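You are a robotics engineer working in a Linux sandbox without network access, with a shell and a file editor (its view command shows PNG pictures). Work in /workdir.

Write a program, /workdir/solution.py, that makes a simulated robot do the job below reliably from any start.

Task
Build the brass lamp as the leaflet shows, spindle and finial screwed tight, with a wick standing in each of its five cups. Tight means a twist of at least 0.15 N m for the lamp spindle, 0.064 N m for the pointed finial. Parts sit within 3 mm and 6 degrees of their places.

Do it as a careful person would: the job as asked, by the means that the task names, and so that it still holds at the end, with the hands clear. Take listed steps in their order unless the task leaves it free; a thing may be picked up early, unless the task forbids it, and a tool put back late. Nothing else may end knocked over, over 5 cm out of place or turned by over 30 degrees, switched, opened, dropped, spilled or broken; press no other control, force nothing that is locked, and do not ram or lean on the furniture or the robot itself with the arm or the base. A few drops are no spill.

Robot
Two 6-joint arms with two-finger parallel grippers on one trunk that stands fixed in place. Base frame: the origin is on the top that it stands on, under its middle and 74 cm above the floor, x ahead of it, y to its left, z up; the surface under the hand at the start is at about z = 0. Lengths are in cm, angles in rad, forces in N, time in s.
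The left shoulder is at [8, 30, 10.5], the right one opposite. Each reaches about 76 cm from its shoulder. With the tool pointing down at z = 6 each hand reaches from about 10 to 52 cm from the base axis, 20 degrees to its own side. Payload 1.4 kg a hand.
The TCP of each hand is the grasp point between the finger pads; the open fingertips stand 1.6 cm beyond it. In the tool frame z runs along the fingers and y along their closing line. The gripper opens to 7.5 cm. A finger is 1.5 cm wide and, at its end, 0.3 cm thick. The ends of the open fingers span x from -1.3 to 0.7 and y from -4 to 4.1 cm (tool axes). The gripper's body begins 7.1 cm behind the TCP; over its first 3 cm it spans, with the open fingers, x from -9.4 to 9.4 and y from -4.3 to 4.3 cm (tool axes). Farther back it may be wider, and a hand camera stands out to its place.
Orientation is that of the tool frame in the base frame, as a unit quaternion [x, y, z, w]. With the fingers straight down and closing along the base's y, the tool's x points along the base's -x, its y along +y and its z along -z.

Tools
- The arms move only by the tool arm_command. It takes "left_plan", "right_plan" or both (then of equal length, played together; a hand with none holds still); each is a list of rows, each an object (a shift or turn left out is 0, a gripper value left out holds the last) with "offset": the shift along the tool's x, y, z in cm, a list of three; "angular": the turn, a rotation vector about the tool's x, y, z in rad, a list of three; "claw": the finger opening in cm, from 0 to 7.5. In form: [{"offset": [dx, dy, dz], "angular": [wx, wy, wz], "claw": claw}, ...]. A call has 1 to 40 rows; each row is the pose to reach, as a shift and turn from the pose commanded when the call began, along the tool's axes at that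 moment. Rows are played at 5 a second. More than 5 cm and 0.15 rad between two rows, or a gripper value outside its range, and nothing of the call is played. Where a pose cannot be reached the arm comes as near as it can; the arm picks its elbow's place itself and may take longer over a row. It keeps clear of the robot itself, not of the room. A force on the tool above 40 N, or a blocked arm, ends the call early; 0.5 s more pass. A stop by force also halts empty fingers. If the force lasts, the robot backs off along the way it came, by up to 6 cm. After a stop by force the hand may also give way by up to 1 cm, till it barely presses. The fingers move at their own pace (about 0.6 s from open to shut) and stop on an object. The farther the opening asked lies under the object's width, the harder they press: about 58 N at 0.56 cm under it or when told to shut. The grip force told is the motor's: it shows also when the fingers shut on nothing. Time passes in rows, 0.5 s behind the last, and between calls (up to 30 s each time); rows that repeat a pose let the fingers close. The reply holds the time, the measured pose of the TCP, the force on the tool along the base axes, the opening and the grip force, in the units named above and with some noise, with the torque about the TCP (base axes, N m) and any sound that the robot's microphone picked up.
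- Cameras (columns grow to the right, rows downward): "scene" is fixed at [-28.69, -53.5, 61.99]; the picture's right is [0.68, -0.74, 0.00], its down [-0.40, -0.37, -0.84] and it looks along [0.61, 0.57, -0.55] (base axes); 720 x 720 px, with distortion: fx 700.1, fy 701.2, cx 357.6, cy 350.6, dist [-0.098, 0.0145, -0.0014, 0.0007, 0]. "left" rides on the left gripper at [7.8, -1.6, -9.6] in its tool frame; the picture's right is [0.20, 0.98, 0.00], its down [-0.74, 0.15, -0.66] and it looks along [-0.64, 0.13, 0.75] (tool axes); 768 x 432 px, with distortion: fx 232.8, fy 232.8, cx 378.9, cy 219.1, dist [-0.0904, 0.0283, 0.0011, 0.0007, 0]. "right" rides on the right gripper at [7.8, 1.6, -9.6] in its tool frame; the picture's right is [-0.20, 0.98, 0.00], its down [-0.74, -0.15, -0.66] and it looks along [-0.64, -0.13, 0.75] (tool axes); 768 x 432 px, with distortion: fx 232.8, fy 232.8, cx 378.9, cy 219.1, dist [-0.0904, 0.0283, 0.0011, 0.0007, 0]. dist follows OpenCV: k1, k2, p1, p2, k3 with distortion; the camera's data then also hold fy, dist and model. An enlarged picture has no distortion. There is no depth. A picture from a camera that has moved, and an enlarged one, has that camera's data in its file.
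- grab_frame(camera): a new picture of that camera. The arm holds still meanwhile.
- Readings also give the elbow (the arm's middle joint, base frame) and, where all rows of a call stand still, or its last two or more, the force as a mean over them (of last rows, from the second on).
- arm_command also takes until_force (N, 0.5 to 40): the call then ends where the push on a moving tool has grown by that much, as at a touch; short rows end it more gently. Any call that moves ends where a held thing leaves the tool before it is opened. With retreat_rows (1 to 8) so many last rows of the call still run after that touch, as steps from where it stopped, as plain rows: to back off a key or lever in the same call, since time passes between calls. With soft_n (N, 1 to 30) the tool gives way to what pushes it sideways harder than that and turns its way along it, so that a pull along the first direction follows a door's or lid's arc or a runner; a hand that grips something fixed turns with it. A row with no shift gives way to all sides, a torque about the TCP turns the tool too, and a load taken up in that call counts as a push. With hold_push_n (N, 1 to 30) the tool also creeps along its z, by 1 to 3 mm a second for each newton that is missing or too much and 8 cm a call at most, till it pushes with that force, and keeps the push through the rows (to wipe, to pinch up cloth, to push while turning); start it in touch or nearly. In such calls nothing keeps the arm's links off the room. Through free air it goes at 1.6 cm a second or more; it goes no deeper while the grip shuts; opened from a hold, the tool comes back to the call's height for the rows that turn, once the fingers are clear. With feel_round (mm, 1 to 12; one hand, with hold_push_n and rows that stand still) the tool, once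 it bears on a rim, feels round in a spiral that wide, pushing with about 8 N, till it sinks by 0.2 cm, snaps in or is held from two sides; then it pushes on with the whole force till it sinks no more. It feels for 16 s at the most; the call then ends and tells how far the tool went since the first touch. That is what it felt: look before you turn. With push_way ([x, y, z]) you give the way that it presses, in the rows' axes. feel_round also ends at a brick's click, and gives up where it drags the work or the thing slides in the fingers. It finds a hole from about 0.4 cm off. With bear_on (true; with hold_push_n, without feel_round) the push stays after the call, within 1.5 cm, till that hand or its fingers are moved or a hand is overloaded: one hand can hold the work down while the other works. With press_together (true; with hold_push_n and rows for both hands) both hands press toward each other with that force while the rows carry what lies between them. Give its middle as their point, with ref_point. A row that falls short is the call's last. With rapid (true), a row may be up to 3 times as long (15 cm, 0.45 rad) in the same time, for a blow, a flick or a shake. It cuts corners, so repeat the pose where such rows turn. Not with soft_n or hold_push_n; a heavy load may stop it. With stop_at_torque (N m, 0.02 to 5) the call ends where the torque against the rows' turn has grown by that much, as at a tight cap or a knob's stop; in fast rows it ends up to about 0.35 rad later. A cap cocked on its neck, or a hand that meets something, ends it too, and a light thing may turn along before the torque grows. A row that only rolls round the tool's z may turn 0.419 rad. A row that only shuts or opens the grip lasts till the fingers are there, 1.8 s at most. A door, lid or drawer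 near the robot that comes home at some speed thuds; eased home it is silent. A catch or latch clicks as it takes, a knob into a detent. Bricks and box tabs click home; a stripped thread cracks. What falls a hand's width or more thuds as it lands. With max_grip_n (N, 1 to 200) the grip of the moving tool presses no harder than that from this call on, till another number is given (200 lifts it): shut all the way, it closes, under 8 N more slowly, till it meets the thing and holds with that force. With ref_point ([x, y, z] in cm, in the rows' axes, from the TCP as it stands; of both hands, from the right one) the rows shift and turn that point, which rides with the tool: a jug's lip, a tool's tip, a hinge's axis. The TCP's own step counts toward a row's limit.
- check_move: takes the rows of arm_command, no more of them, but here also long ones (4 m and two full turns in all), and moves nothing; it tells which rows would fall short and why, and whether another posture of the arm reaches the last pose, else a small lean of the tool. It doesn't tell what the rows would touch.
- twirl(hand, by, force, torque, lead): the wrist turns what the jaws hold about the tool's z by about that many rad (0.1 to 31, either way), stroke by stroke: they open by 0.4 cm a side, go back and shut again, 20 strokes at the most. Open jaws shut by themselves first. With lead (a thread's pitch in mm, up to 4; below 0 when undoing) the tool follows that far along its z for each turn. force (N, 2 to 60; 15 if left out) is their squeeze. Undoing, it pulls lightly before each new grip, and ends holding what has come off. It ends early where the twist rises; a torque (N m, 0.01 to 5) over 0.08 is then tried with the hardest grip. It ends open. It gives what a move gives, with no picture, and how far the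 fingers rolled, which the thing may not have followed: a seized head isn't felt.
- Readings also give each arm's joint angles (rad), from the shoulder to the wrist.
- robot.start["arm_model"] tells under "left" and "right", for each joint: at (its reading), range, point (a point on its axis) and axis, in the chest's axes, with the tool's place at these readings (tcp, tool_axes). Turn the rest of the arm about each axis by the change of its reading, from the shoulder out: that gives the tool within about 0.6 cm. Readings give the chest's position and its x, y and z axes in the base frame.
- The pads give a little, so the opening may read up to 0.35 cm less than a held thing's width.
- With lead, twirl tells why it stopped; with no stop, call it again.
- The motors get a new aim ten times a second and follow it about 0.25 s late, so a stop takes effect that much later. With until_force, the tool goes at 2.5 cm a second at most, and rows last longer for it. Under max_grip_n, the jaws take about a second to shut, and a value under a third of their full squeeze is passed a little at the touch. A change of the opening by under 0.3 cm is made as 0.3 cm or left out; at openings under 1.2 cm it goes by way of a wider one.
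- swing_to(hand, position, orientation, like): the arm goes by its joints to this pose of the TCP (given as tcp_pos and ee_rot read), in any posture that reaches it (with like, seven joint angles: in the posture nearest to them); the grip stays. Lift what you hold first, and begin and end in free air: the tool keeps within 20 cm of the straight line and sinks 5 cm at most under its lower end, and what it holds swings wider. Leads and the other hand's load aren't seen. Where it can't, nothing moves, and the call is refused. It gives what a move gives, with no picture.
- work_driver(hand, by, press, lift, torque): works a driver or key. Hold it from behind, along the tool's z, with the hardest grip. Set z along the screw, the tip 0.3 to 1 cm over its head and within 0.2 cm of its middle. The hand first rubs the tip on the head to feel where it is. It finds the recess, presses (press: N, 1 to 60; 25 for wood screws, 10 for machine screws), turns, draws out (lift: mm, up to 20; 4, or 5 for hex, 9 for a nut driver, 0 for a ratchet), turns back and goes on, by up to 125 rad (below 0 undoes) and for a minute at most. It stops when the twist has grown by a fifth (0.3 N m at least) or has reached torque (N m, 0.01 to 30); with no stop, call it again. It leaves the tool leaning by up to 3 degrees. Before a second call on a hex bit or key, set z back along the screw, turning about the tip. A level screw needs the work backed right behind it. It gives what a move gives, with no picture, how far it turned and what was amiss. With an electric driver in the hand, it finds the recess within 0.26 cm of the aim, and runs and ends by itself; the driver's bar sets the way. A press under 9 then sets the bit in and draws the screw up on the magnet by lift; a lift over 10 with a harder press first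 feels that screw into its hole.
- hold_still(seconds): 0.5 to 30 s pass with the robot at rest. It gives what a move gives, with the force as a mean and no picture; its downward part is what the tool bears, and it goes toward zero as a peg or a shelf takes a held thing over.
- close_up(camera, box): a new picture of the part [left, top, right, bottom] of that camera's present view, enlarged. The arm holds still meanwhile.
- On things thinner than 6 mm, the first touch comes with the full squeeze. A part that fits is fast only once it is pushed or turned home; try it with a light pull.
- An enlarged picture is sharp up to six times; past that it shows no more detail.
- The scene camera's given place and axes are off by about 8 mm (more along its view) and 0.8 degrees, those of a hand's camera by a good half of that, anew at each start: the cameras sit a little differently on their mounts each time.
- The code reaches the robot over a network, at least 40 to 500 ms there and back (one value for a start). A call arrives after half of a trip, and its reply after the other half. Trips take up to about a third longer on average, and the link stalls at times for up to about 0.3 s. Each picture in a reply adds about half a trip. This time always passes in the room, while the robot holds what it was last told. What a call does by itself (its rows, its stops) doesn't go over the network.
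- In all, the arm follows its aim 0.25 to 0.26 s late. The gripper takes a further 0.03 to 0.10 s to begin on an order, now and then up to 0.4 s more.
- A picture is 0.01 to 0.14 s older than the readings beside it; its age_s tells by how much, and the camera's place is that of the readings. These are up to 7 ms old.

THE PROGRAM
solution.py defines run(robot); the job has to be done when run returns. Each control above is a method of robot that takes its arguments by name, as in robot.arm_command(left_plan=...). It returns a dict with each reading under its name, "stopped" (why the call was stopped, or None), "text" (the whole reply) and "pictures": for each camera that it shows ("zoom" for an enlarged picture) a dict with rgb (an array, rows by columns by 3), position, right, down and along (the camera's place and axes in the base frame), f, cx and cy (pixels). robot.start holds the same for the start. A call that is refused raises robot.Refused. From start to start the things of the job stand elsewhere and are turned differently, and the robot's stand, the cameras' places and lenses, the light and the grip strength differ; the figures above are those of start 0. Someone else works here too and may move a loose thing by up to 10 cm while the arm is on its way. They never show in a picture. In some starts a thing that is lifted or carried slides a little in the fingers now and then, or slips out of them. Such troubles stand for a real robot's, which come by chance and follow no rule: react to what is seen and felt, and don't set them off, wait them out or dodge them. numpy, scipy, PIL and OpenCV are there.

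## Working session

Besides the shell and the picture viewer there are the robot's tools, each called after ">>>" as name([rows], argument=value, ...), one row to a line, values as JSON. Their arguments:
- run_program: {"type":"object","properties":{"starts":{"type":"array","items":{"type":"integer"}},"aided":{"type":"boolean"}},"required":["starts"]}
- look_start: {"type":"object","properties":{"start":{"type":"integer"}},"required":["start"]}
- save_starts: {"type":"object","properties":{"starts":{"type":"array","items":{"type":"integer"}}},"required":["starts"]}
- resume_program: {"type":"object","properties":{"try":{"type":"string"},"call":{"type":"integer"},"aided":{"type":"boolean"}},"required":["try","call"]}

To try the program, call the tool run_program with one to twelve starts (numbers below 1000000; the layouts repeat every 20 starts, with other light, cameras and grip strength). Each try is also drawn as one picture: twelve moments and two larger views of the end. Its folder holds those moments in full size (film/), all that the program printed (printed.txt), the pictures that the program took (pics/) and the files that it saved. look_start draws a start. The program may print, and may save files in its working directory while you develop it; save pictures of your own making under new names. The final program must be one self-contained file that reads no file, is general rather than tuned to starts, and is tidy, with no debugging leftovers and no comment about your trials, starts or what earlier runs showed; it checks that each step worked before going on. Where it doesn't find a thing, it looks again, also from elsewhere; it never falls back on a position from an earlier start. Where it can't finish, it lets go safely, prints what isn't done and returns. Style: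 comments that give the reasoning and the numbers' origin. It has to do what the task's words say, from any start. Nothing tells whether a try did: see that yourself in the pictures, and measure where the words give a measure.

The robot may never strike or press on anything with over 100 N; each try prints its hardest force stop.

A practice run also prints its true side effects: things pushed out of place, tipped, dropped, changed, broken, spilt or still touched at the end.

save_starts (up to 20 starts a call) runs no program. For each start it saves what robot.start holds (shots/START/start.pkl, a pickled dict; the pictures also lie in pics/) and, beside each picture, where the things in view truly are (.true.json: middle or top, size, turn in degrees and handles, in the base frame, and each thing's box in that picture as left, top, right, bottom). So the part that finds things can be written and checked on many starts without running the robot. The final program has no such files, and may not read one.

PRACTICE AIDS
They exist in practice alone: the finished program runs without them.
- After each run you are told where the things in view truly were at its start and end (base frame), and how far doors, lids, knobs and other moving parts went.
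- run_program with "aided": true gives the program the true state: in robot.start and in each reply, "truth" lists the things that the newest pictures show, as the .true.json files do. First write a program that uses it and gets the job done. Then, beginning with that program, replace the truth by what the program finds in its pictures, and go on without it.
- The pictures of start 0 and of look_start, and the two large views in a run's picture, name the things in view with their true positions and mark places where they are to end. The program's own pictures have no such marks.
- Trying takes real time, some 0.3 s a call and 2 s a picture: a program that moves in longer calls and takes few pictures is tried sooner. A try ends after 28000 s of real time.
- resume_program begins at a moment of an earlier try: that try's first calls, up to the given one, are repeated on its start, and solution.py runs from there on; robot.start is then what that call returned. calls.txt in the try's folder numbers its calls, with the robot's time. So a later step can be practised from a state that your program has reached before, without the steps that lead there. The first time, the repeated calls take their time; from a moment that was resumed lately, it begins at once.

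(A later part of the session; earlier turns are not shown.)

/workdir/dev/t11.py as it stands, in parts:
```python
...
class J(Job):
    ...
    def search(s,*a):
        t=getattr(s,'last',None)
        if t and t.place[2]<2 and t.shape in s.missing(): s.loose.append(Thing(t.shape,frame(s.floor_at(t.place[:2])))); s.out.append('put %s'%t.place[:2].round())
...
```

```bash
cd /workdir; cat src/50_survey.py
```

```text
# --------------------------------------------------------------------------- the table seen from above
CELL = 0.4
TABLE = np.stack(np.meshgrid(np.arange(4, 64, CELL), np.arange(-62, 62, CELL), indexing="ij"), -1)


def redness(logs):
    """0 to 1. The tray scores 0.3 (where it shines) to 0.7 on the RED weights, wood and greys about 0."""
    return np.clip((logs @ np.array(RED) - 0.12) / 0.16, 0, 1)


def brassiness(logs):
    """0 to 1. Green exceeds blue by 0.8 or more in brass and 0.4 in wood, but wood is redder. A
    highlight is as white as cotton, and brighter."""
    r, g, b = np.moveaxis(logs, -1, 0)
    return np.clip(np.maximum((np.maximum(g - b - 0.25, 2.0 * g - r - b) - 0.25) / 0.2, (g - 5.45) / 0.1), 0, 1)


def paleness(logs):
    """0 to 1: cotton and paper have nearly as much blue as red, the tray and the wood 0.6 or less."""
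    r, _, b = np.moveaxis(logs, -1, 0)
    return np.clip((b - r + 0.5) / 0.2, 0, 1) * np.clip((b - 3.9) / 0.3, 0, 1)


def from_above(views, z, measure, quantile=0.5):
    """What the views agree that the plane at height z looks like; NaN where none shows it."""
    points = np.c_[TABLE.reshape(-1, 2), np.full(TABLE[..., 0].size, z)]
    layers = np.full((len(views), len(points)), np.nan)
    for layer, view in zip(layers, views):
        seen = apply(inverse(view.pose), points)
        near = np.flatnonzero(np.linalg.norm(seen, axis=1) < 3.0 * (view.pose[2, 3] - z))  # no grazing looks
        near = near[view.shows(seen[near], view.blinds[:2], 0.3)]
        uv = view.pixels(flatten(seen[near])).round().astype(int)
        layer[near] = measure(np.log(view.smooth[uv[:, 1], uv[:, 0]] + 12))
    count = np.isfinite(layers).sum(0)
    layers.sort(0)
    return layers[(np.maximum(count - 1, 0) * quantile).round().astype(int), np.arange(len(points))].reshape(TABLE.shape[:2])


def best_match(chart, pattern, yaws):
    """The pose at which pattern(x, y), +1 where the chart should be 1 and -1 where 0, agrees best
    with it, and the share of the pattern that does."""
    x, y = np.meshgrid(*[np.arange(-60, 61) * CELL] * 2, indexing="ij")
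    best, pose = -np.inf, None
    for yaw in yaws:
        kernel = pattern(x * np.cos(yaw) + y * np.sin(yaw), y * np.cos(yaw) - x * np.sin(yaw)).astype(float)
        score = cv2.filter2D(np.nan_to_num(2 * chart - 1), -1, kernel / np.abs(kernel).sum(), borderType=cv2.BORDER_CONSTANT)
        if score.max() > best:
            best, pose = score.max(), frame([*TABLE.reshape(-1, 2)[score.argmax()], 0], rot(yaw * UP))
    return pose, best


def off_tray(tray, xy):
    """How far beyond a tray's edge points lie; below 0 on it."""
    return (np.abs((xy - tray.place[:2]) @ tray.pose[:2, :2]) - TRAY_HALF).max(-1)


def tray_pattern(x, y):
    beyond = np.maximum(np.abs(x) - TRAY_HALF[0], np.abs(y) - TRAY_HALF[1])
    return np.where(beyond < 0, 1, -1) * (np.abs(beyond) < 3)


def leaflet_pattern(x, y):
    """The 42 cm wide lower edge of the leaflet: wood before it, paper behind."""
    return np.sign(x) * (np.abs(x) < 1.5) * (np.abs(y) < 21)


def foot_pattern(x, y):
    r = np.hypot(x, y)
    return np.where(r < FOOT.radius, 1, -1) * (r < 1.4 * FOOT.radius)


def trays_only(view):
    """The view with nothing in it but filled red patches, so that no edge but a tray's can be found."""
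    red = cv2.morphologyEx((redness(np.log(view.smooth + 12)) > 0.5).astype(np.uint8), cv2.MORPH_OPEN, np.ones((3, 3)))
    plain = copy.copy(view)
    plain.smooth = np.full_like(view.smooth, 100)
    for patch in cv2.findContours(red, cv2.RETR_EXTERNAL, cv2.CHAIN_APPROX_SIMPLE)[0]:
        if cv2.contourArea(patch) > 1500:
            cv2.fillConvexPoly(plain.smooth, cv2.convexHull(patch), (200, 50, 50))
    return plain


def blobs(chart):
    """Middles and radii of the round patches of a chart."""
    inside = cv2.morphologyEx((np.nan_to_num(chart) > 0.5).astype(np.uint8), cv2.MORPH_CLOSE, np.ones((2, 2)))
    depth = cv2.distanceTransform(inside, cv2.DIST_L2, 5) * CELL
    found = []
    while len(found) < 30 and depth.max() > 0.5:
        place, radius = TABLE.reshape(-1, 2)[depth.argmax()], float(depth.max())
        away = np.linalg.norm(TABLE - place, axis=2)
        found.append((TABLE[(away < radius) & (depth > 0.7 * radius)].mean(0), radius))
        depth[away < 1.25 * radius + 0.6] = 0
    return found


# --------------------------------------------------------------------------- finding the things and the arms' errors
# The first looks are taken blind, so they only draw the hand back toward its own shoulder and keep it
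# well over the trays: cm ahead of the arm's base, outward and up, then heading (outward) and tilt.
FIRST_LOOKS = np.array([(27, 0, 15, 0.0, 0.2), (28, 5, 17, -1.2, 0.3), (17, 3, 17, -0.8, 0.42),
                        (14, 0, 14, 0.0, 0.25), (19, 2, 15, 0.6, 0.22), (18, 0, 21, -0.2, 0.55)])


def ways_up(kind, fallen):
    """The turns from which to start fitting a part."""
    ways = []
    for angle in kind.leans() if fallen else [0.0]:
        yaws = np.arange(0, 360, 24) if 0.1 < angle < 3.0 else np.arange(0, 72, 9) if kind is OIL_DISH else (0,)
        ways += [rot(np.radians(yaw) * UP) @ rot([0, angle, 0]) for yaw in yaws]
    return ways


def apart(thing, others):
    """Whether a thing's middle lies beside all the others, as it has to if it rests on the table."""
    def beside(other):
        _, normals, offsets = zip(*(hull(apply(other.pose, solid)[:, :2]) for solid in other.shape.solids))
        return min((n @ thing.middle[:2] - d).max() for n, d in zip(normals, offsets))
    return all(beside(other) > 0.6 for other in others if norm(other.middle[:2] - thing.middle[:2]) < 8)


def in_sight(point, views):
    """The views in which nothing of the robot hides a point."""
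    return [v for v in views if v.shows(apply(inverse(v.pose), [point]), v.blinds[:2])[0]]


def seen_well(thing, views):
    return sum(view.enlarged for view in in_sight(thing.middle, views)) >= 2


class Survey(Bench):
    def floor_at(self, xy):
        return np.array([*xy, TRAY_FLOOR if any(off_tray(tray, xy) < 0 for tray in self.trays) else 0.0])

    def refresh(self, views):
        """Gives the views the poses and blinds that follow from what is known now."""
        things = self.loose + (self.lamp() if self.foot is not None else [])
        for view in views:
            view.tool = view.arm.true_pose(view.q)
            view.pose = view.tool @ view.arm.mount()
            view.blinds = view.blinds[:2] + [(t.shape, inverse(view.pose) @ t.pose) for t in things]

    def calibrate(self, views, groups, reaches, own_fingers=True):
        """Fits the arms' errors and the places of things together, such that all outlines agree with
        all views. The things of a group move as one. The known sizes and the level table fix the
        scale and the horizon; the fingers' outlines tell the camera's mount from the wrist's errors."""
        arms = [arm for arm in (self.left, self.right) if any(view.arm is arm for view in views)]
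        size = len(Arm.SPREAD)
        self.refresh(views)
        sags = [view.arm.sag(view.q) for view in views]
        pairs = [(v, g, t) for v, view in enumerate(views) for g, group in enumerate(groups) for t in group
                 if norm(t.place - view.pose[:3, 3]) < 0.25 * view.f[0] * min(t.shape.bound, 1.2) ** 0.5
                 and len(outline(t.shape, inverse(view.pose) @ t.pose, view, 40)[0])]
        gripping = [view for view in views if own_fingers and view.gap > 2.4]
        sights = [(views[v], t.shape) for v, _, t in pairs] + [(bare(view), Shape(fingers(view.gap)[:3] + fingers(view.gap)[5:8], DARK)) for view in gripping]

        def moves(x):
            return [shifted(turned(np.eye(4), m[2] * UP, group[0].place), [m[0], m[1], 0])
                    for m, group in zip(x[size * len(arms):].reshape(-1, 3), groups)]

        def poses(x):
            errors = {arm: x[k * size:(k + 1) * size] for k, arm in enumerate(arms)}
            mounts = {arm: arm.mount(errors[arm]) for arm in arms}
            cameras = [inverse(view.arm.true_pose(view.q, errors[view.arm], sag) @ mounts[view.arm]) for view, sag in zip(views, sags)]
            moved = moves(x)
            return [cameras[v] @ moved[g] @ t.pose for v, g, t in pairs] + [inverse(mounts[view.arm]) for view in gripping]
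        rest = np.zeros(3 * len(groups))
        fit = Fit(sights, poses, np.r_[np.zeros(size * len(arms)), rest], np.r_[np.tile(Arm.SPREAD, len(arms)), np.tile([3.0, 3.0, 0.2], len(groups))],
                  reaches, x=np.r_[np.ravel([arm.errors for arm in arms]), rest], count=100)
        for k, arm in enumerate(arms):
            arm.errors = fit.x[k * size:(k + 1) * size]
        for group, move in zip(groups, moves(fit.x)):
            for thing in group:
                thing.pose = move @ thing.pose
        self.refresh(views)
        return fit

    def find_tray(self, views):
        pose, agreement = best_match(from_above(views, TRAY_RIM, redness), tray_pattern, np.radians(np.arange(-90, 90, 4)))
        if agreement < 0.25:
            raise Trouble("no tray is seen under the %s hand" % views[0].arm.side)
        tray = Thing(TRAY, pose)
        self.calibrate([trays_only(view) for view in views], [[tray]], (50, 35, 25, 15, 10, 6), own_fingers=False)
        self.refresh(views)
        self.trays.append(tray)

    def find_foot(self, views):
        chart = from_above(views, 0.6, brassiness)
        for tray in self.trays:
            chart[off_tray(tray, TABLE) < 0] = 0
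        chart[np.abs(TABLE[..., 1]) > 45] = 0  # both arms must reach it
        self.foot, agreement = best_match(chart, foot_pattern, [0.0])
        if agreement < 0.4:
            raise Trouble("the lamp's foot is not seen")

    def find_leaflet(self, views):
        chart = from_above(views, 0.0, paleness)
        chart[TABLE[..., 0] < min(tray.place[0] for tray in self.trays)] = 0
        self.leaflet, agreement = best_match(chart, leaflet_pattern, np.radians(np.arange(-24, 25, 1.5)))
        if agreement < 0.4:
            raise Trouble("the leaflet is not seen")

    def fit_part(self, views, kind, place, starts, give=0.0):
        """The best pose for a part that rests near a place, turned about as one of starts says, and the
        share of its outlines that the views bear out. give: 1 if it may lean on something."""
        middle = place + kind.centre
        views = [v.trusting() for v in sorted(in_sight(middle, views), key=lambda v: norm(v.pose[:3, 3] - middle) / v.f[0])[:5]]
        cameras, best = [inverse(v.pose) for v in views], (0.0, None)
        scale = max([v.f[0] / norm(v.pose[:3, 3] - middle) for v in views] + [0]) / 10
        for axes in starts if views else []:
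            def pose(x):
                return kind.resting(place + x[:3], rot(x[3:]) @ axes)

            def poses(x):
                T = pose(x)
                return [C @ T for C in cameras]
            fit = Fit([(v, kind) for v in views], poses, np.zeros(6), np.array([1, 1, 0.15 * give, 0.1 * give, 0.1 * give, 0.25]) + 1e-4,
                      [max(int(reach * scale), 3) for reach in (8, 6, 4, 3, 2, 2)], count=60)
            if fit.share > best[0] + 0.02:
                best = fit.share, pose(fit.x)
            if best[0] > 0.85:
                break
        return best

    def find_parts(self, views, kinds, fallen=False):
        """Things of the given kinds, each at the patch that fits it best: upright on the trays or,
        if they may have fallen, anywhere and any way up."""
        known = self.loose + self.lamp()[:1]
        free = np.min([off_tray(tray, TABLE) for tray in self.trays], 0) < (np.inf if fallen else 0)
        free &= ((TABLE - self.leaflet[:2, 3]) @ self.leaflet[:2, 0] < -0.5) & (np.abs(TABLE[..., 1]) < 54)  # the table ends at 57
        for base in (self.left.base, self.right.base, np.zeros(3)) if fallen else ():  # the robot's plates are as pale as cotton
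            free &= np.linalg.norm(TABLE - base[:2], axis=2) > 11.5
        for thing in known:
            free &= np.linalg.norm(TABLE - thing.middle[:2], axis=2) > 0.9 * min(thing.shape.radius, FOOT.radius)
        spots = [(xy, radius, tint) for measure, z, tint in ((brassiness, 1.0, BRASS), (paleness, 0.9 if fallen else 1.3, COTTON))
                 for xy, radius in blobs(from_above(views, z, measure, 0.35) * free)]
        scores, things = np.zeros((len(kinds), len(spots))), {}
        for kind, (k, (xy, radius, tint)) in itertools.product(dict.fromkeys(kinds), enumerate(spots)):
            if np.allclose(kind.tint, tint) and -1.0 < min(kind.radius, 4.8) - radius < (2.2 if fallen else 1.7):
                support, pose = self.fit_part(views, kind, self.floor_at(xy), ways_up(kind, fallen), float(fallen))
                things[kind, k] = Thing(kind, pose)
                # With its turn left free a part fits more by chance, most of all in a far look.
                if support > (0.6 if fallen else 0.45) and apart(things[kind, k], known):
                    scores[[other is kind for other in kinds], k] = support + 0.3 * (fallen and seen_well(things[kind, k], views))
        self.note("spots", [(xy.round(1).tolist(), round(r, 1)) for xy, r, _ in spots], scores.max(1, initial=0))
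        found = []
        # A small part's outline finds edges within a big part, so the big ones have the first claim.
        for i, k in sorted(zip(*linear_sum_assignment(-scores)), key=lambda pair: (-kinds[pair[0]].radius, -scores[pair])):
            if scores[i, k] and apart(things[kinds[i], k], found):
                found.append(things[kinds[i], k])
        return found

    def adjust(self, views, reaches):
        lamp = self.lamp()
        fit = self.calibrate(views, [lamp] + [[t] for t in self.trays + self.loose], reaches)
        self.foot = lamp[0].pose
        self.refresh(views)
        return fit

    def first_looks(self, arm, looks=FIRST_LOOKS):
        views = []
        for ahead, out, z, heading, tilt in looks:
            q = arm.joints_for(frame(arm.base + [ahead, out * arm.sign, z], tool_axes(heading * arm.sign, tilt)))
            if arm.spare(q) > 0 and self.follow(arm, [arm.meant, q]):
                views.append(self.look(arm))
        return views

    def varied_looks(self, arm, targets, earlier):
        """For each target a whole and an enlarged picture, from the pose that is most unlike all earlier ones."""
        views = []
        for points in targets:
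            def wish(T):
                others = [v.tool for v in earlier + views] or [arm.home]
                return min(norm(T[:3, 3] - U[:3, 3]) / 15 + norm(T[:3, :3] - U[:3, :3]) for U in others)
            if self.attempt(self.go_to_first, arm, self.viewpoints(arm, points, (8, 26), (10, 26), wish, tilts=(0.1, 0.85))):
                views += [self.look(arm), self.look(arm, points, 2.0)]
        return views

    def find_furnishings(self):
        """Finds the trays, the foot and the leaflet, with more looks from elsewhere if need be. Gives each hand's views."""
        first = [[], []]
        for again in range(3):
            for own, arm in zip(first, (self.left, self.right)):
                own += self.first_looks(arm, FIRST_LOOKS + again * self.chance.uniform(0, 1, (6, 5)) * [1, 1, 1.5, 0.15, 0.03])
            self.trays = []
            if all(self.attempt(self.find_tray, own) for own in first) \
                    and all(self.attempt(find, first[0] + first[1]) for find in (self.find_foot, self.find_leaflet)):
                return first
        raise Trouble("the trays, the lamp's foot and the leaflet are not all seen")

    def take_stock(self):
        self.loose = []
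        arms, first = (self.left, self.right), self.find_furnishings()
        self.astray = False
        views = first[0] + first[1]
        self.adjust(views, (14, 10, 6, 4, 3))
        self.find_leaflet(views)
        self.loose = self.find_parts(views, ALL_PARTS)
        self.adjust(views, (4, 3))
        self.park(self.right)
        for arm, tray, own in zip(arms, self.trays, first):
            self.jaws(arm, 3.5)
            lamp = box_points(self.foot[:3, 3], 4.5, 0, 5)
            quarters = [box_points(apply(tray.pose, [x, y, 0]), 4.0, 0.4, 2.5) for x in (-5, 5) for y in (-7, 7)]
            views += self.varied_looks(arm, quarters + [lamp] * 4, own)
            self.attempt(self.park, arm)
        self.adjust(views, (12, 10, 8, 8, 6, 5, 4, 4))
        self.loose = []
        self.refresh(views)
        for _ in range(2):  # each round sharpens the arms' errors for the next
            if self.missing():
                self.loose += self.find_parts(views, self.missing())
                self.adjust(views, (5, 4, 3))

    def survey(self):
        """Finds the things and the arms' errors. If the lamp is moved meanwhile, the pictures no longer
        agree and it begins anew. The bare foot is light, and there is no need to go close to it yet."""
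        self.berth = 5.0
        for _ in range(4):
            try:
                self.take_stock()
                self.attempt(self.search)
                self.berth = 0.0
                return
            except LampGone:
                self.stand_back()
        raise Trouble("the lamp does not stay in one place")

    def missing(self):
        kinds = list(ALL_PARTS)
        for thing in self.loose + self.built + [arm.held for arm in (self.left, self.right) if arm.held]:
            kinds.remove(thing.shape)
        return kinds

    def arms_for(self, point):
        """Both arms, the one whose base is nearer first."""
        return sorted((self.left, self.right), key=lambda arm: norm(arm.base[:2] - point[:2]))

    def look_round(self, centre):
        """Looks at the table round a point from three sides, forgets what is gone and notes what has come.
        Gives the places farther off where something missing seems to be."""
        views = []
        self.looks_left -= 1
        for arm in self.arms_for(centre):
            if len(views) < 4:
                self.jaws(arm, 3.5, 200)
                views += self.varied_looks(arm, [box_points(self.floor_at(centre[:2]), 5.5, 0, 2)] * 3, [])
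        self.refresh(views)
        for thing in list(self.loose):
            if norm(thing.place[:2] - centre[:2]) < 14 and len(in_sight(thing.middle, views)) >= 3:
                xy = apply(thing.pose, thing.shape.centre)[:2]
                support, pose = self.fit_part(views, thing.shape, self.floor_at(xy), [thing.pose[:3, :3]], float(lean(thing.pose) > 1))
                self.note("round", thing.shape.name, support)
                if support < 0.45:
                    self.loose.remove(thing)
                elif norm(pose[:2, 3] - thing.place[:2]) > 0.3:
                    thing.pose = pose
        self.refresh(views)
        found = self.find_parts(views, self.missing(), True) if views and self.missing() else []
        for t in found:
            self.note("FOUND" if seen_well(t, views) else "LEAD", t.shape.name, t.middle, lean(t.pose))
        self.shown(views, found)
        self.loose += [t for t in found if seen_well(t, views)]
        return [t.middle[:2] for t in found if t not in self.loose]

    def search(self, hint=None):
        """Looks for all that is missing, beginning at hint, or else with the trays."""
        spots = [apply(tray.pose, [x, y, 0])[:2] for x in (-6, 6) for y in (-8, 8) for tray in self.trays]
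        if hint is not None:
            rings = [hint[:2] + r * flat(a)[:2] for r, count in ((0, 1), (10, 5), (22, 9)) for a in np.arange(count) * 2 * np.pi / count]
            spots = [xy for xy in rings if xy[0] > 8 and (xy - self.leaflet[:2, 3]) @ self.leaflet[:2, 0] < 0] + spots
        followed = []
        for xy in spots:
            if not self.missing() or self.looks_left <= 0:
                break
            self.note("search", xy, [k.name for k in self.missing()])
            leads = [lead for lead in self.look_round(xy) if all(norm(lead - old) > 3 for old in followed)]
            for lead in leads:
                if self.missing():
                    followed.append(lead)
                    self.look_round(lead)


def bare(view):
    plain = copy.copy(view)
    plain.blinds = []
    return plain
```

```bash
cd /workdir; cat src/65_lamp.py
```

```text
# --------------------------------------------------------------------------- measuring at the lamp
class Eyes(Hands):
    def watch(self, worker, poses):
        """Puts the other hand where it leaves the worker room for these poses and its camera sees the
        top of the lamp across the worker's line of sight in the last of them."""
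        arm, top = self.other(worker), self.foot[:3, 3] + ROD_TOP * UP
        heading, hand, before = heading_of(poses[-1]), hand_balls(worker, 5.0)[::2], arm.goal[:3, 3]
        room = np.vstack([np.vstack([moved_balls(T, hand), link_balls(worker, q)])
                          for T, q in ((T, worker.joints_for(T)) for T in poses) if q is not None])

        def across(T):
            way = (top - (T @ arm.mount())[:3, 3]) * [1, 1, 0]
            return abs(np.cross(flat(heading), way)[2]) / norm(way)

        def wish(T):
            """Square to the worker's line of sight, near, and not where the hand is now."""
            return across(T) - norm(T[:3, 3] - top) / 50 + min(norm(T[:3, 3] - before), 6.0) / 30
        if arm.watching and across(arm.goal) > 0.6 and ball_gap(self.space(worker).other, room) > 4.5:
            return
        self.note("watch")
        self.jaws(arm, 7.5, 200)
        self.go_to_first(arm, self.viewpoints(arm, box_points(top, 4.0, -3, 4), (20, 38), (ROD_TOP + 1.5, ROD_TOP + 7), wish, room))
        arm.watching = True

    def fit_lamp(self, views, marks, part, pose, spread, yaws=(0.0,), afresh=False):
        """Fits the lamp's place and turn, by some of its things (marks), together with one part.
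        pose(x, lamp) is that part's pose for parameters x of the given spread. Gives x, the lamp's
        pose as the first view has it, and the support of the part and of the marks in each view."""
        size, shapes = len(spread), [part] + [t.shape for t in marks]
        sights = [(view, shape) for view in views for shape in shapes]
        local = [inverse(self.foot) @ t.pose for t in marks]
        whole = [(t.shape, inverse(self.foot) @ t.pose) for t in self.lamp()]

        def lamp(x):
            return shifted(self.foot, x[size:size + 3]) @ frame(R=rot(x[size + 3] * UP))

        def poses(x):
            # The two arms' own measures of the room differ by some millimetres, in odd postures by a centimetre.
            cameras = [inverse(shifted(view.pose, k * x[-3:])) for k, view in enumerate(views)]
            return [C @ T for C in cameras for T in [pose(x[:size], lamp(x))] + [lamp(x) @ L for L in local]]

        def blinds(x, k):
            first, now = k - k % len(shapes), poses(x)
            foot = now[first + 1] @ inverse(local[0])
            return [(part, now[first])] + [(shape, foot @ L) for shape, L in whole]

        def tally(fit):
            """The outline points with an edge by them, and all of them: of the part and of the marks, in each view."""
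            return (np.c_[n[:, 0], n[:, 1:].sum(1)] for n in np.reshape([fit.support * fit.points, fit.points], (2, len(views), -1)))

        def fit_from(yaw, reaches, shift, skew):
            fit = Fit(sights, poses, np.r_[np.zeros(size + 3), yaw, np.zeros(3)], np.r_[spread, [0.2] * 3, 0.1, [0.25] * 3], reaches,
                      x=np.r_[np.zeros(size), shift, yaw, skew], blinds=blinds)
            good, count = tally(fit)
            weight = np.minimum(40 / np.maximum(count, 1), 1)  # a short outline matters as much as a long one
            fit.share = (good * weight).sum() / max((count * weight).sum(), 40)
            return fit
        arm, still = views[0].arm, np.zeros(3)
        fit = best_fit(fit_from(yaw, reaches, still, arm.skew) for yaw in yaws for reaches in (NARROW, WIDE))
        if len(views) > 1:
            if afresh or fit.share < 0.6:
                # From more than its radius off, one edge of the rod is taken for the other. The second view
                # may well begin so far off, and the first tells little along its own line of sight.
                ahead, yaw = flat(np.arctan2(*(self.foot - views[0].pose)[1::-1, 3])), min(yaws, key=lambda yaw: abs(yaw - fit.x[size + 3]))
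                x = np.r_[np.zeros(size + 3), yaw, still]
                skews = [arm.skew, still] + [views[1].pose[:3, :3] @ (C - best_shift(views[1], shape, C, 1.4 / norm(C[:3, 3]), blinds(x, k))[0])[:3, 3]
                                             for k, ((view, shape), C) in enumerate(zip(sights, poses(x))) if view is views[1] and shape.tint is not None]
                others = [fit_from(yaw, WIDE, along * ahead, skew) for along in (0.0, -0.6, 0.6) for skew in skews]
                # Upright edges in the room behind can pass for the rod's, so a far move has to earn its keep.
                fit = max([fit] + others, key=lambda fit: fit.share - 0.1 * (norm(fit.x[size:size + 2]) + norm(fit.x[-3:])))
            arm.skew = fit.x[-3:]
        self.note("lamp", part.name, fit.x, fit.support, fit.points)
        self.drawn(sights, poses(fit.x))
        good, count = tally(fit)
        return fit.x[:size], lamp(fit.x), *(good / np.maximum(count, 15)).T

    def follow_lamp(self, pose):
        self.foot = shifted(pose, -pose[2, 3] * UP)

    def aim(self, arm, target, marks, afresh=False):
        """Measures, with both cameras, the held part's hold and where a point of the lamp (given in the
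        foot's frame) lies in this arm's own measure."""
        held = arm.held
        if self.lost(arm):
            raise Trouble("the %s is not between the fingers" % held.shape.name)
        points = np.vstack([apply(arm.pose, held.points[::4]), box_points(apply(self.foot, target), 0.8, -2.5, 0)]
                           + [t.points[::4] for t in marks if t.shape is OIL_DISH])
        views = [self.look(a, points, 0.4).trusting() for a in (arm, self.other(arm))]
        for again in (False, True):
            x, lamp, own, seen = self.fit_lamp(views, marks, held.shape, lambda x, _: arm.pose @ slid(held, x),
                                               [0.15, 0.04, 0.15, 0.015, 0.05, 0.015, 0.1], afresh=afresh)
            if own[0] > CLEAR + 0.1 or again:
                break
            self.check_hold(arm)  # it may have slid
        if seen.max() < CLEAR:
            raise self.lamp_gone()
        held.pose = slid(held, x)
        self.follow_lamp(lamp)
        return apply(lamp, target)

    def inspect(self, arms, part, above=0.0, turned_by=(0.0,)):
        """Where a part of the lamp is, in the first arm's measure, how far that is off its place (cm) and
        how far it leans (degrees); None if it is not seen there. above: how much higher it is expected."""
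        lamp = self.lamp()
        own = lamp[2 + self.built.index(part)]
        marks = [t for t in lamp if t is not own and t.shape is not WICK and t.points[:, 2].max() > own.place[2] - 3.0]
        whole_dish = part.shape is WICK or len(turned_by) > 1
        points = np.vstack([own.points[::4], own.points[::4] + above * UP, box_points(own.place, 1.5, -2.0, 0)]
                           + [t.points[::4] for t in marks if t.shape is OIL_DISH and whole_dish])
        views = [self.look(arm, points, 0.6).trusting() for arm in arms]

        def pose(x, lamp):
            return lamp @ shifted(part.pose, above * UP) @ nudge(np.r_[x, 0])
        x, lamp, seen, _ = self.fit_lamp(views, marks, part.shape, pose, [0.15, 0.15, 0.3, 0.04, 0.04], turned_by)
        if seen.max() < CLEAR:
            return None
        self.follow_lamp(lamp)
        return pose(x, lamp)[:3, 3], x[:3] + above * UP, float(np.degrees(norm(x[3:])))

    def view_lamp(self, arm, part):
        """Takes a hand to a new place from which it sees a part of the lamp."""
        place, before = apply(self.foot, part.place), arm.goal[:3, 3]
        self.jaws(arm, 7.5, 200)
        self.go_to_first(arm, self.viewpoints(arm, box_points(place, 3.5, -1.5, 4), (15, 26), (max(place[2], 7) + 1, max(place[2], 7) + 7),
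                                              lambda T: min(norm(T[:3, 3] - before), 10) - norm(T[:3, 3] - place) / 3))

    def find_lamp(self):
        """Finds the lamp anew. It may be anywhere near, so both hands look from their own sides."""
        self.stand_back()
        views = []
        for arm in (self.left, self.right):
            views += self.first_looks(arm, FIRST_LOOKS[[2, 3, 5]])
            self.park(arm)
        self.refresh(views)
        self.find_foot(views)
        lamp = self.lamp()
        for view in views:
            view.blinds = view.blinds[:2]

        def pose(x):
            return shifted(self.foot, [x[0], x[1], 0]) @ frame(R=rot(x[2] * UP))
        fit = best_fit(Fit([(view, t.shape) for view in views for t in lamp],
                           lambda x: [inverse(view.pose) @ pose(x) @ inverse(self.foot) @ t.pose for view in views for t in lamp],
                           [0, 0, yaw], [1.0, 1.0, 0.2], (10, 6, 4, 3), count=60) for yaw in np.radians([0, 18, 36, 54]))
        self.foot, self.astray = pose(fit.x), False
        self.loose = [t for t in self.loose if norm(t.middle[:2] - self.foot[:2, 3]) > FOOT.radius]
        self.note("LAMP", self.foot[:3, 3], fit.share)
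```

```bash
cd /workdir; cat src/70_job.py
```

```text
# --------------------------------------------------------------------------- the job
class Thread:
    """A screwed part: the top of the stud that it goes on, how far over its seat it stands when the
    thread begins, the pitch, the twist asked for, and the grip for tightening."""

    def __init__(self, top, run, pitch, twist, grip):
        self.top, self.run, self.pitch, self.twist, self.grip = top, run, pitch, twist, grip


# The pads slip at about 0.0095 N m for each newton of grip, which guards the threads. The whole lamp
# turns on the table from about 0.35 N m on.
THREADS = {SPINDLE: Thread(ROD_TOP, 0.75, 0.125, 0.15, 38.0), FINIAL: Thread(21.3, 0.6, 0.1, 0.064, 20.0)}
RUNNING_GRIP, SNUG = 13.0, 0.07  # N, and the N m that tell that a part has met its seat


# Where the hand aims on its first and later goes, in cm ahead and to the left. A part that meets the rod
# is pushed ahead by the yielding wrist, so the aim is a little short.
AIMS = [(-0.05, 0.0), (-0.1, 0.0), (-0.15, 0.15), (-0.15, -0.15), (-0.3, 0.0)]


def rod_hidden(arm, thing, G):
    """How much of the rod the oil dish, taken at G, will hide from the hand's camera: it should look between two cups."""
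    if thing.shape is not OIL_DISH:
        return 0.0
    points = np.array([0.7 * flat(a) - z * UP for a in np.arange(6) * np.pi / 3 for z in (1.5, 2.0, 2.5, 3.0)])
    return OIL_DISH.hides((inverse(thing.pose) @ G @ arm.mount())[:3, 3], points).mean()


class Job(Eyes):
    def __init__(self, robot):
        super().__init__(robot)
        self.to_do, self.part = list(ALL_PARTS), None

    def entry(self, part):
        """The point, in the foot's frame, where a part's underside first meets the lamp."""
        if part.shape is WICK:
            return part.place + (CUP_RIM - CUP_FLOOR) * UP
        return (THREADS[part.shape].top if part.shape in THREADS else ROD_TOP) * UP

    def marks(self, part):
        """The things of the lamp that a part is aimed by."""
        if part.shape is WICK:
            return [t for t in self.lamp() if t.shape is OIL_DISH]
        rod_only, last = self.lamp()[1:2], self.lamp()[-1:]
        # The oil dish hides the rod's top, so the part under it has to tell the height.
        return last if part.shape is FINIAL else rod_only + last if part.shape is OIL_DISH else rod_only

    def poses_at_lamp(self, part, hold, heading, slant):
        """The poses that a hand needs room for to put a part on the lamp."""
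        entry = apply(self.foot, self.entry(part))
        swings = [carrying(hold, entry, heading + turn) for turn in (0.9, -0.9) if part.shape in THREADS]
        return swings + [carrying(hold, place, heading, slant) for place in (apply(self.foot, part.place), entry + 3.0 * UP)]

    def fetch(self, part):
        """Picks up a loose thing for a place on the lamp, such that it can be brought there. Gives the arm."""
        kind, goal = part.shape, apply(self.foot, self.entry(part))
        # The farther the hand leans, the lower it can go before its body meets the rod's top.
        best_tilt = (0.8 if part.place[2] < 6 or kind in THREADS else 0.6) - 0.2 * abs(self.whim)
        tilts = {arm: self.tilts_for(arm, kind, goal) for arm in (self.left, self.right)}
        for _ in range(6):
            things = sorted((t for t in self.loose if t.shape is kind), key=lambda t: norm(t.place[:2] - goal[:2]))
            if not things:
                raise Trouble("the %s is not found" % kind.name)
            for wider, choice, thing in itertools.product((1.6, 1.0), (0, 1), (t for t in things if t.upright)):
                arm = self.arms_for(thing.place)[choice]
                if choice and norm(thing.place - self.other(arm).base) < 15:  # right under the other arm
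                    continue
                grasps = self.grasps(arm, thing, tilts[arm], kind.width + wider,
                                     lambda G: -1.5 * abs(tilt_of(G) - best_tilt) - 2.0 * rod_hidden(arm, thing, G))
                if grasps:
                    hold = inverse(grasps[0]) @ thing.pose
                    stance = self.stance(arm, kind, hold, goal, 0.0) or (arm.bearing(goal), 0.0)
                    self.attempt(self.watch, arm, [grasps[0], shifted(grasps[0], HOVER * UP)] + self.poses_at_lamp(part, hold, *stance))
                    self.pick(arm, thing, grasps, kind.width + wider)
                    return arm
            # Both arms reach the table before the lamp.
            self.rearrange(things[0], things[0].place if tilts[self.arms_for(things[0].place)[0]] else self.foot[:3, 3] - [13, 0, 0])
        raise Trouble("there is no way to take the %s" % kind.name)

    def bring(self, arm, part):
        """Carries the held thing to 3 cm over where it enters. Gives the hand's stance there."""
        entry = apply(self.foot, self.entry(part))
        # A wick that is let go leaning by a few degrees rights itself.
        stance = self.stance(arm, part.shape, arm.held.pose, entry, 0.3, (0.0, 0.06, 0.12) if part.shape is WICK else (0.0, 0.03))
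        if stance is None:
            raise Trouble("the %s cannot be brought to its place as it is held" % part.shape.name)
        self.travel(arm, carrying(arm.held.pose, entry + 3.0 * UP, *stance))
        self.watch(arm, self.poses_at_lamp(part, arm.held.pose, *stance))
        self.check_hold(arm)
        return stance

    def line_up(self, arm, part, stance, aside):
        """Brings the held thing to 4 mm over where it enters, or aside of that. Gives the point in the arm's own measure."""
        entry = self.entry(part) + self.foot[:3, :3].T @ rot(stance[0] * UP) @ [*aside, 0]
        self.correct(arm, carrying(arm.held.pose, apply(self.foot, entry) + 1.2 * UP, *stance))
        top = self.aim(arm, entry, self.marks(part), afresh=True)
        self.correct(arm, carrying(arm.held.pose, top + 0.6 * UP, *stance))
        for _ in range(2):
            self.trim(arm, arm.held.place, top + 0.4 * UP)
            top = self.aim(arm, entry, self.marks(part))
            self.note("off", apply(arm.pose, arm.held.place) - top, lean(arm.pose @ arm.held.pose))
            if norm((apply(arm.pose, arm.held.place) - top)[:2]) < 0.17:
                break
        return top

    def lower(self, arm, place, make_up=0.0):
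        self.steer(arm, arm.held.place, line(apply(arm.goal, arm.held.place), place), make_up)

    def sink(self, arm, place):
        """Friction may stop the joints short, so a part that is still in line is lowered once more."""
        miss = apply(arm.pose, arm.held.place) - place
        if miss[2] > 0.15 and norm(miss[:2]) < 0.22:
            self.note("sink", miss)
            self.lower(arm, place, 0.8)

    def enter(self, arm, part, top):
        """Gets the held part's hole half a centimetre down over the rod or stud. Tells whether it is there.

        The hole is found from 1.5 mm off only, so the hand feels round in a spiral, 2.5 mm too low for
        a part that has not found it; the arm's springiness makes that a push of about 4 N."""
        rows = np.arange(26)
        radius, depth = np.interp(rows, [1, 16, 21, 25], [0, 0.22, 0.22, 0]), np.interp(rows, [0, 3, 18, 25], [0.0, 0.2, 0.3, 0.5])
        spiral = top + np.c_[radius * np.cos(rows * np.pi / 4), radius * np.sin(rows * np.pi / 4), -depth]
        self.steer(arm, arm.held.place, line(apply(arm.goal, arm.held.place), top + 0.15 * UP) + list(spiral), 0.35)
        self.sink(arm, spiral[-1])
        top[:2] = self.aim(arm, self.entry(part), self.marks(part))[:2]  # the top itself is hidden now
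        off = apply(arm.pose, arm.held.place) - top
        self.note("spiral", off, lean(arm.pose @ arm.held.pose), arm.force)
        top[:2] += 0.7 * off[:2]  # a part that is on the rod tells its place better than the pictures do
        return norm(off[:2]) < 0.3 and off[2] < -0.2 and lean(arm.pose @ arm.held.pose) < 6

    def stack(self, arm, part, stance, top):
        """Slides a part down the rod, as far as the hand has room; it slides the rest by itself."""
        if not self.enter(arm, part, top):
            return False
        self.lower(arm, top - 1.1 * UP)
        if self.check_hold(arm) > 0.35:  # something pushes it back into the fingers
            return False

        def at(z):
            return carrying(arm.held.pose, np.r_[top[:2], z], *stance)
        space, low = self.space(arm, part.shape.width + 1.6, loaded=False), part.place[2] + top[2] - ROD_TOP + 0.15
        while space.least([at(low)]) < 0.5 and low < top[2] - 1.2:
            low += 0.2
        self.attempt(lambda: self.move(arm, at(low), speed=4.0, until_force=12.0))
        self.note("low", low - part.place[2], apply(arm.pose, arm.held.place) - apply(arm.goal, arm.held.place), arm.force)
        pose = arm.pose @ arm.held.pose
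        if part.shape is OIL_DISH:  # the lamp's frame turns with the only part that is not round
            self.foot = frame(self.foot[:3, 3], rot(np.arctan2(pose[1, 0], pose[0, 0]) * UP))
        return pose[2, 3] < top[2] - 0.8

    def start_thread(self, arm, part, stance, top):
        """Sets a part on its stud, and makes the first turn under a light push so that the thread catches."""
        thread = THREADS[part.shape]
        if not self.enter(arm, part, top):
            return False
        self.lower(arm, top - (thread.top - part.place[2] - thread.run + 0.4) * UP)
        seat = self.aim(arm, part.place, self.lamp()[-1:])
        off = apply(arm.pose, arm.held.place) - seat
        self.note("entered", off)
        if off[2] > thread.run + 0.15 or norm(off[:2]) > 0.22:
            return False
        space = self.space(arm, loaded=False)
        turns = [turned(arm.goal, -angle * UP, top) for angle in np.arange(0.1, 0.85, 0.1)]
        turns = list(itertools.takewhile(lambda T: space.least([T]) > 0.25, turns))
        if turns:
            self.attempt(self.move, arm, *turns)
        return True

    def stand_wick(self, arm, part, stance, top):
        """The fingertips do not fit into a cup beside the wick, so they stop just over its rim."""
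        room = apply(arm.pose, FINGERTIP)[:, 2].min() - apply(arm.pose, arm.held.place)[2]
        depth = min(room, CUP_RIM - CUP_FLOOR) - 0.08
        self.lower(arm, top - depth * UP, 0.35)
        self.sink(arm, top - depth * UP)
        off = apply(arm.pose, arm.held.place) - self.aim(arm, self.entry(part), self.marks(part))
        self.note("wick", off, depth)
        return norm(off[:2]) < 0.23 and off[2] < 0.25 - depth

    def lift_off(self, arm, top):
        """Takes the held part straight up, to 1.5 cm over a point."""
        self.withdraw(arm, max(top[2] + 1.5 - apply(arm.goal, arm.held.place)[2], 0.1) * UP)

    def holder(self, part):
        """The arm that holds a thing for this place, if one does."""
        return next((arm for arm in (self.left, self.right) if arm.held and arm.held.shape is part.shape and not self.lost(arm)), None)

    def at_entry(self, arm, part):
        place, entry = apply(arm.pose, arm.held.place), apply(self.foot, self.entry(part))
        return arm.held.shape is part.shape and norm((place - entry)[:2]) < 1.5 and place[2] < entry[2] + 1.5

    def put_on(self, part):
        arm = self.worker = self.holder(part) or self.fetch(part)
        stance = self.bring(arm, part)
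        fit_in = self.stand_wick if part.shape is WICK else self.start_thread if part.shape in THREADS else self.stack
        for go, aside in enumerate([(-0.03, 0.0)] * 5 if part.shape is WICK else AIMS):
            if go == 2:  # other postures have other errors, and show the rod before another background
                self.whim, self.other(arm).watching = self.chance.choice([-0.3, 0.3]) - self.whim, False
                stance = self.bring(arm, part)
            top = self.line_up(arm, part, stance, aside)
            if fit_in(arm, part, stance, top):
                break
            self.note("BLOCKED", part.shape.name)
            self.lift_off(arm, top)
            self.check_hold(arm)
        else:
            raise Trouble("the %s does not go into its place" % part.shape.name)
        self.let_go(arm, 1.0 if part.shape is WICK else 1.4)
        self.built.append(part)
        self.retreat(arm)

    def locate(self, part, heights=(0.0,), turned_by=(0.0,)):
        """Looks for a part of the lamp, from other places too if need be; see inspect."""
        arms = [self.worker] + [arm for arm in [self.other(self.worker)] if arm.watching and part.place[2] > 13]
        for look in range(3):
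            if look:
                arms = [(self.worker, self.other(self.worker))[look - 1]]
                self.view_lamp(arms[0], part)
            for above in heights:
                found = self.inspect(arms, part, above, turned_by)
                self.note("seated", part.shape.name, found)
                if found and found[1][2] < max(heights) + 0.3 and norm(found[1][:2]) < (0.4 if part.shape is WICK else 0.3) and found[2] < 6:
                    return found
        raise Gone(part)

    def sweep(self, arm, kind, place, tilt):
        """The headings between which the hand can swing round a part on the lamp, the higher first."""
        space, middle, ends = self.own_space(arm, kind.width + 1.2), arm.bearing(place), []
        for way in (1, -1):
            turn = 0.0
            while turn < 1.1 and space.least([grip_pose(kind, place + z * UP, middle + way * (turn + 0.1), tilt) for z in (0.25, 0.9)]) > 0.3:
                turn += 0.05
            ends.append(middle + way * turn)
        return ends

    def stroke(self, arm, kind, place, tilt, headings, grip, twist, advance):
        """Grips at the first heading and swings round the part's axis toward the second, so that the part
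        turns clockwise, and lets go. Tells whether the turn was ended by a twist of the given size."""
        def arc(first, last, drop):
            # A short swing is made as slowly as 20 rows make it, so that it stops close to the twist asked.
            return [grip_pose(kind, place - w * drop * UP, first + w * (last - first), tilt) for w in np.linspace(0, 1, 21)[1:]]
        back = arc(headings[0] + wrap(heading_of(arm.goal) - headings[0]), headings[0], 0.0)
        arm.bias = np.zeros(6)
        self.move(arm, *back)
        self.trim(arm, PAD, apply(back[-1], PAD), 0.18)
        self.jaws(arm, 0.0, grip)
        try:
            if abs(arm.gap - kind.width) > 0.5:
                raise Trouble("the %s is not between the fingers" % kind.name)
            self.play(arm, self.postures(arm, arc(*headings, advance)), stop_at_torque=twist)
        except Stopped as stop:
            if "torque" not in str(stop):
                raise
            return True
        finally:
            self.note("stroke", grip, np.degrees(wrap(headings[0] - heading_of(arm.pose))), arm.pose[:3, 3] - back[-1][:3, 3], arm.force, arm.torque[2], arm.gap)
            self.jaws(arm, kind.width + 1.1)
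        return False

    def straddle(self, arm, part, gap):
        """Puts the open fingers on both sides of a part that stands gap over its seat. Gives the seat
        in the arm's own measure, the tilt at which the hand swings widest, and the ends of that swing."""
        kind, seat = part.shape, apply(self.foot, part.place)
        tilt = max(np.radians([38, 42, 46, 50, 54]), key=lambda tilt: -np.diff(self.sweep(arm, kind, seat, tilt))[0] - abs(tilt - 0.8))
        high, low = self.sweep(arm, kind, seat, tilt)
        middle = (high + low) / 2
        self.note("sweep", np.degrees([tilt, high, low]))
        self.watch(arm, [grip_pose(kind, seat, heading, tilt) for heading in (high, low, middle)])
        self.jaws(arm, kind.width + 1.6, 200)
        self.travel(arm, grip_pose(kind, seat + (gap + 1.0) * UP - 3.5 * flat(middle), middle, tilt))
        for back in (1.0, 0.0):
            found = self.inspect([arm, self.other(arm)], part, gap)
            if found is None:
                raise Trouble("the %s is not seen on its thread" % kind.name)
            self.correct(arm, grip_pose(kind, found[0] - back * flat(middle), middle, tilt))
        return found[0] - gap * UP, tilt, high, low

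    def screw(self, part):
        """Screws a part that stands on its stud down, and tightens it. The wrist cannot point straight down
        at this height, so the leaning hand swings round the part, stroke by stroke."""
        arm, kind, thread = self.worker, part.shape, THREADS[part.shape]
        gap = max(self.locate(part, (thread.run, thread.run / 2, 0.0))[1][2], 0.0)
        seat, tilt, high, low = self.straddle(arm, part, gap)
        advance = thread.pitch * (high - low) / (2 * np.pi)
        for _ in range(12):
            was_down, snug = gap < 0.1, False
            for _ in range(6):
                push = 0.2 if gap > thread.run - 0.05 else 0.0  # till the thread has caught
                snug = self.stroke(arm, kind, seat + gap * UP, tilt, (high, low), RUNNING_GRIP, SNUG, advance + push)
                if snug:
                    break
                gap = max(gap - advance, 0.0)
            found = self.inspect([self.other(arm)], part, gap)
            self.note("gap", gap, found)
            gap = gap if found is None else max(found[1][2], 0.0)
            if gap < 0.15 and (snug or was_down):
                break
        else:
            raise Trouble("the %s does not run down its thread" % kind.name)
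        # Three strokes running have to meet half as much again as the twist asked for.
        middle, met = (high + low) / 2, 0
        for _ in range(12):
            met = met + 1 if self.stroke(arm, kind, seat, tilt, (middle + 0.25, middle - 0.25), thread.grip, 1.5 * thread.twist, 0.02) else 0
            if met == 3:
                self.note("tight", kind.name)
                return self.retreat(arm)
        raise Trouble("the %s does not get tight" % kind.name)

    def free_hands(self, part):
        """After a trouble: empties the hands safely and takes them clear. Gives where a part was lost, if one was."""
        lost_at = None
        for arm in sorted((self.left, self.right), key=lambda arm: arm.held is None):
            if arm.held:
                if self.lost(arm):
                    if self.at_entry(arm, part):
                        self.built.append(part)  # it may well be in its place; the next look tells
                    lost_at = apply(arm.pose, arm.held.place)
                    self.let_go(arm)
                    self.retreat(arm)
                    continue
                if self.at_entry(arm, part):
                    self.lift_off(arm, apply(self.foot, self.entry(part)))
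                self.retreat(arm)
                self.set_down(arm, arm.base + 28 * flat(0.0))
            elif self.space(arm).least([arm.goal]) < 1.5:
                self.jaws(arm, min(arm.gap + 1.0, 7.5))
                self.retreat(arm)
        return lost_at

    def recover(self, trouble, part):
        """Gets back to a known room and, unless only the lamp was moved, to empty hands."""
        hint, holder = None, self.holder(part)
        if self.astray:
            if holder and self.at_entry(holder, part):
                self.lift_off(holder, apply(self.foot, self.entry(part)))
            self.find_lamp()
            if holder and isinstance(trouble, LampGone):
                return
        if isinstance(trouble, Gone):
            hint = apply(self.foot, part.place) if trouble.thing is part else trouble.thing.place
        lost_at = self.free_hands(part)
        if isinstance(trouble, Gone):
            (self.built if trouble.thing is part else self.loose).remove(trouble.thing)
        self.search(hint if lost_at is None else lost_at)

    def mount(self, part):
        """Gets a part into its place on the lamp and makes sure of it, through whatever troubles come."""
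        self.part, self.whim, trouble = part, 0.0, None
        for _ in range(10):
            try:
                if trouble:
                    self.recover(trouble, part)
                if part not in self.built:
                    self.put_on(part)
                if part.shape in THREADS:
                    self.screw(part)
                # Tightening may have turned the dish; it looks the same every 72 degrees.
                return self.locate(part, turned_by=np.radians([0, -24, 24]) if part.shape in THREADS else (0.0,))
            except Trouble as new:
                self.note("TROUBLE", new)
                trouble, self.whim = new, self.chance.uniform(-0.6, 0.6)
        raise trouble

    def build(self):
        self.survey()
        self.note("SURVEYED", len(self.loose))
        for kind in STACK + [SPINDLE, FINIAL]:
            self.mount(Thing(kind, frame(self.seat() * UP)))
            self.to_do.remove(kind)
        floor = next(t for t in self.built if t.shape is OIL_DISH).place[2] + CUP_FLOOR
        # The farthest cup comes first, so that no hand has to reach over a wick.
        wicks = [Thing(WICK, frame([*cup, floor])) for cup in sorted(CUPS, key=lambda cup: -norm(apply(self.foot, [*cup, 0]) - self.right.base))]
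        for wick in wicks:
            self.mount(wick)
            self.to_do.remove(WICK)
        for wick in wicks[:-1]:  # a later one may have upset an earlier one
            self.to_do.append(WICK)
            self.mount(wick)
            self.to_do.remove(WICK)
        self.note("DONE")

    def leave(self):
        """Empties the hands, if need be, and takes them clear of the lamp."""
        for _ in range(3 if self.leaflet is not None else 0):
            try:
                if self.part is not None:
                    self.free_hands(self.part)
                if self.astray:
                    self.stand_back()
                for arm in (self.right, self.left):
                    self.park(arm)
                return
            except Trouble as trouble:
                print("Not clear yet, because %s." % trouble)


def run(robot):
    job = Job(robot)
    try:
        job.build()
    except Trouble as trouble:
        print("Stopped, because %s. Not in place: %s." % (trouble, ", ".join(kind.name for kind in job.to_do)))
    finally:
        job.leave()
```

```bash
cd /workdir; for d in runs/02[0-3]_*; do awk -v d=$(basename $d) '$3=="there" && $6<0.42 {print d,$0} $3=="LAMP"{print d,$0}' $d/notes.txt; done | cut -c1-110 | head -70; ls shots | head -30; ls shots/1 shots/1/pics
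```

```text
020_start30 168 438s LAMP [28.3   6.63  0.  ] 0.81
021_start40 67 97s there left 56 0.21 [0.14 0.08 0.04]
021_start40 78 107s there left 57 0.28 [ 0.46  0.24 -0.  ]
021_start40 88 118s there left 56 0.41 [ 0.51  0.16 -0.  ]
021_start40 93 123s there left 56 0.38 [0.43 0.11 0.01]
021_start40 99 133s there left 56 0.41 [0.51 0.14 0.01]
022_start40 67 98s there left 58 0.35 [0.22 0.43 0.07]
022_start40 114 160s there right 55 0.35 [0.51 0.23 0.2 ]
022_start43 67 114s there right 57 0.03 [-0.09  0.   -0.02]
022_start43 68 114s there left 52 0.00 [-0.02 -0.   -0.01]
022_start43 466 794s there left 149 0.30 [-0.06  0.41 -0.26]
022_start43 470 800s there left 149 0.35 [-0.08  0.42 -0.34]
022_start43 481 817s there left 147 0.29 [-0.1   0.28 -0.17]
022_start43 509 860s LAMP [24.65  4.72  0.  ] 0.64
022_start43 594 996s there left 106 0.25 [-0.35 -0.08 -0.28]
022_start43 599 1002s there left 97 0.27 [-0.32  0.15 -0.32]
022_start43 600 1002s there right 77 0.16 [-0.37  0.11  0.09]
022_start43 628 1043s LAMP [24.7   4.72  0.  ] 0.66
022_start43 673 1115s there left 177 0.39 [-0.15  0.16 -0.38]
023_start69 803 1418s there right 111 0.30 [ 0.28  0.19 -0.24]
023_start69 812 1429s there right 144 0.27 [ 0.25  0.2  -0.26]
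023_start69 812 1429s there right 144 0.27 [ 0.25  0.2  -0.26]
023_start69 840 1464s LAMP [28.79  6.96  0.  ] 0.65
0
1
10
11
12
13
14
15
16
17
18
19
2
3
4
5
6
7
8
9
shots/1:
pics
start.pkl

shots/1/pics:
000_left.json
000_left.png
000_left.true.json
000_right.json
000_right.png
000_right.true.json
000_scene.json
000_scene.png
000_scene.true.json
```

```bash
cd /workdir; grep -h " hold fluted" runs/02[1-3]_*/notes.txt | python3 -c "
import sys,re,numpy as np
s=[]
for l in sys.stdin:
    v=[float(x) for x in re.search(r'\[(.*?)\]',l).group(1).split()]; s.append(v)
s=np.array(s); print(len(s)); print(np.percentile(np.abs(s),[50,90,97,100],axis=0).round(2))
"; python3 -c "import pyflakes" ; python3 -c "import pycodestyle"; python3 --version
```

```text
83
[[0.03 0.01 0.04 0.01 0.05 0.   0.01]
 [0.14 0.04 0.22 0.02 0.18 0.01 0.03]
 [0.19 0.06 0.32 0.02 0.19 0.02 0.04]
 [0.34 0.11 0.53 0.02 0.27 0.02 0.07]]
Python 3.13.15Traceback (most recent call last):
  File "<string>", line 1, in <module>
    import pyflakes
ModuleNotFoundError: No module named 'pyflakes'
Traceback (most recent call last):
  File "<string>", line 1, in <module>
    import pycodestyle
ModuleNotFoundError: No module named 'pycodestyle'
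```

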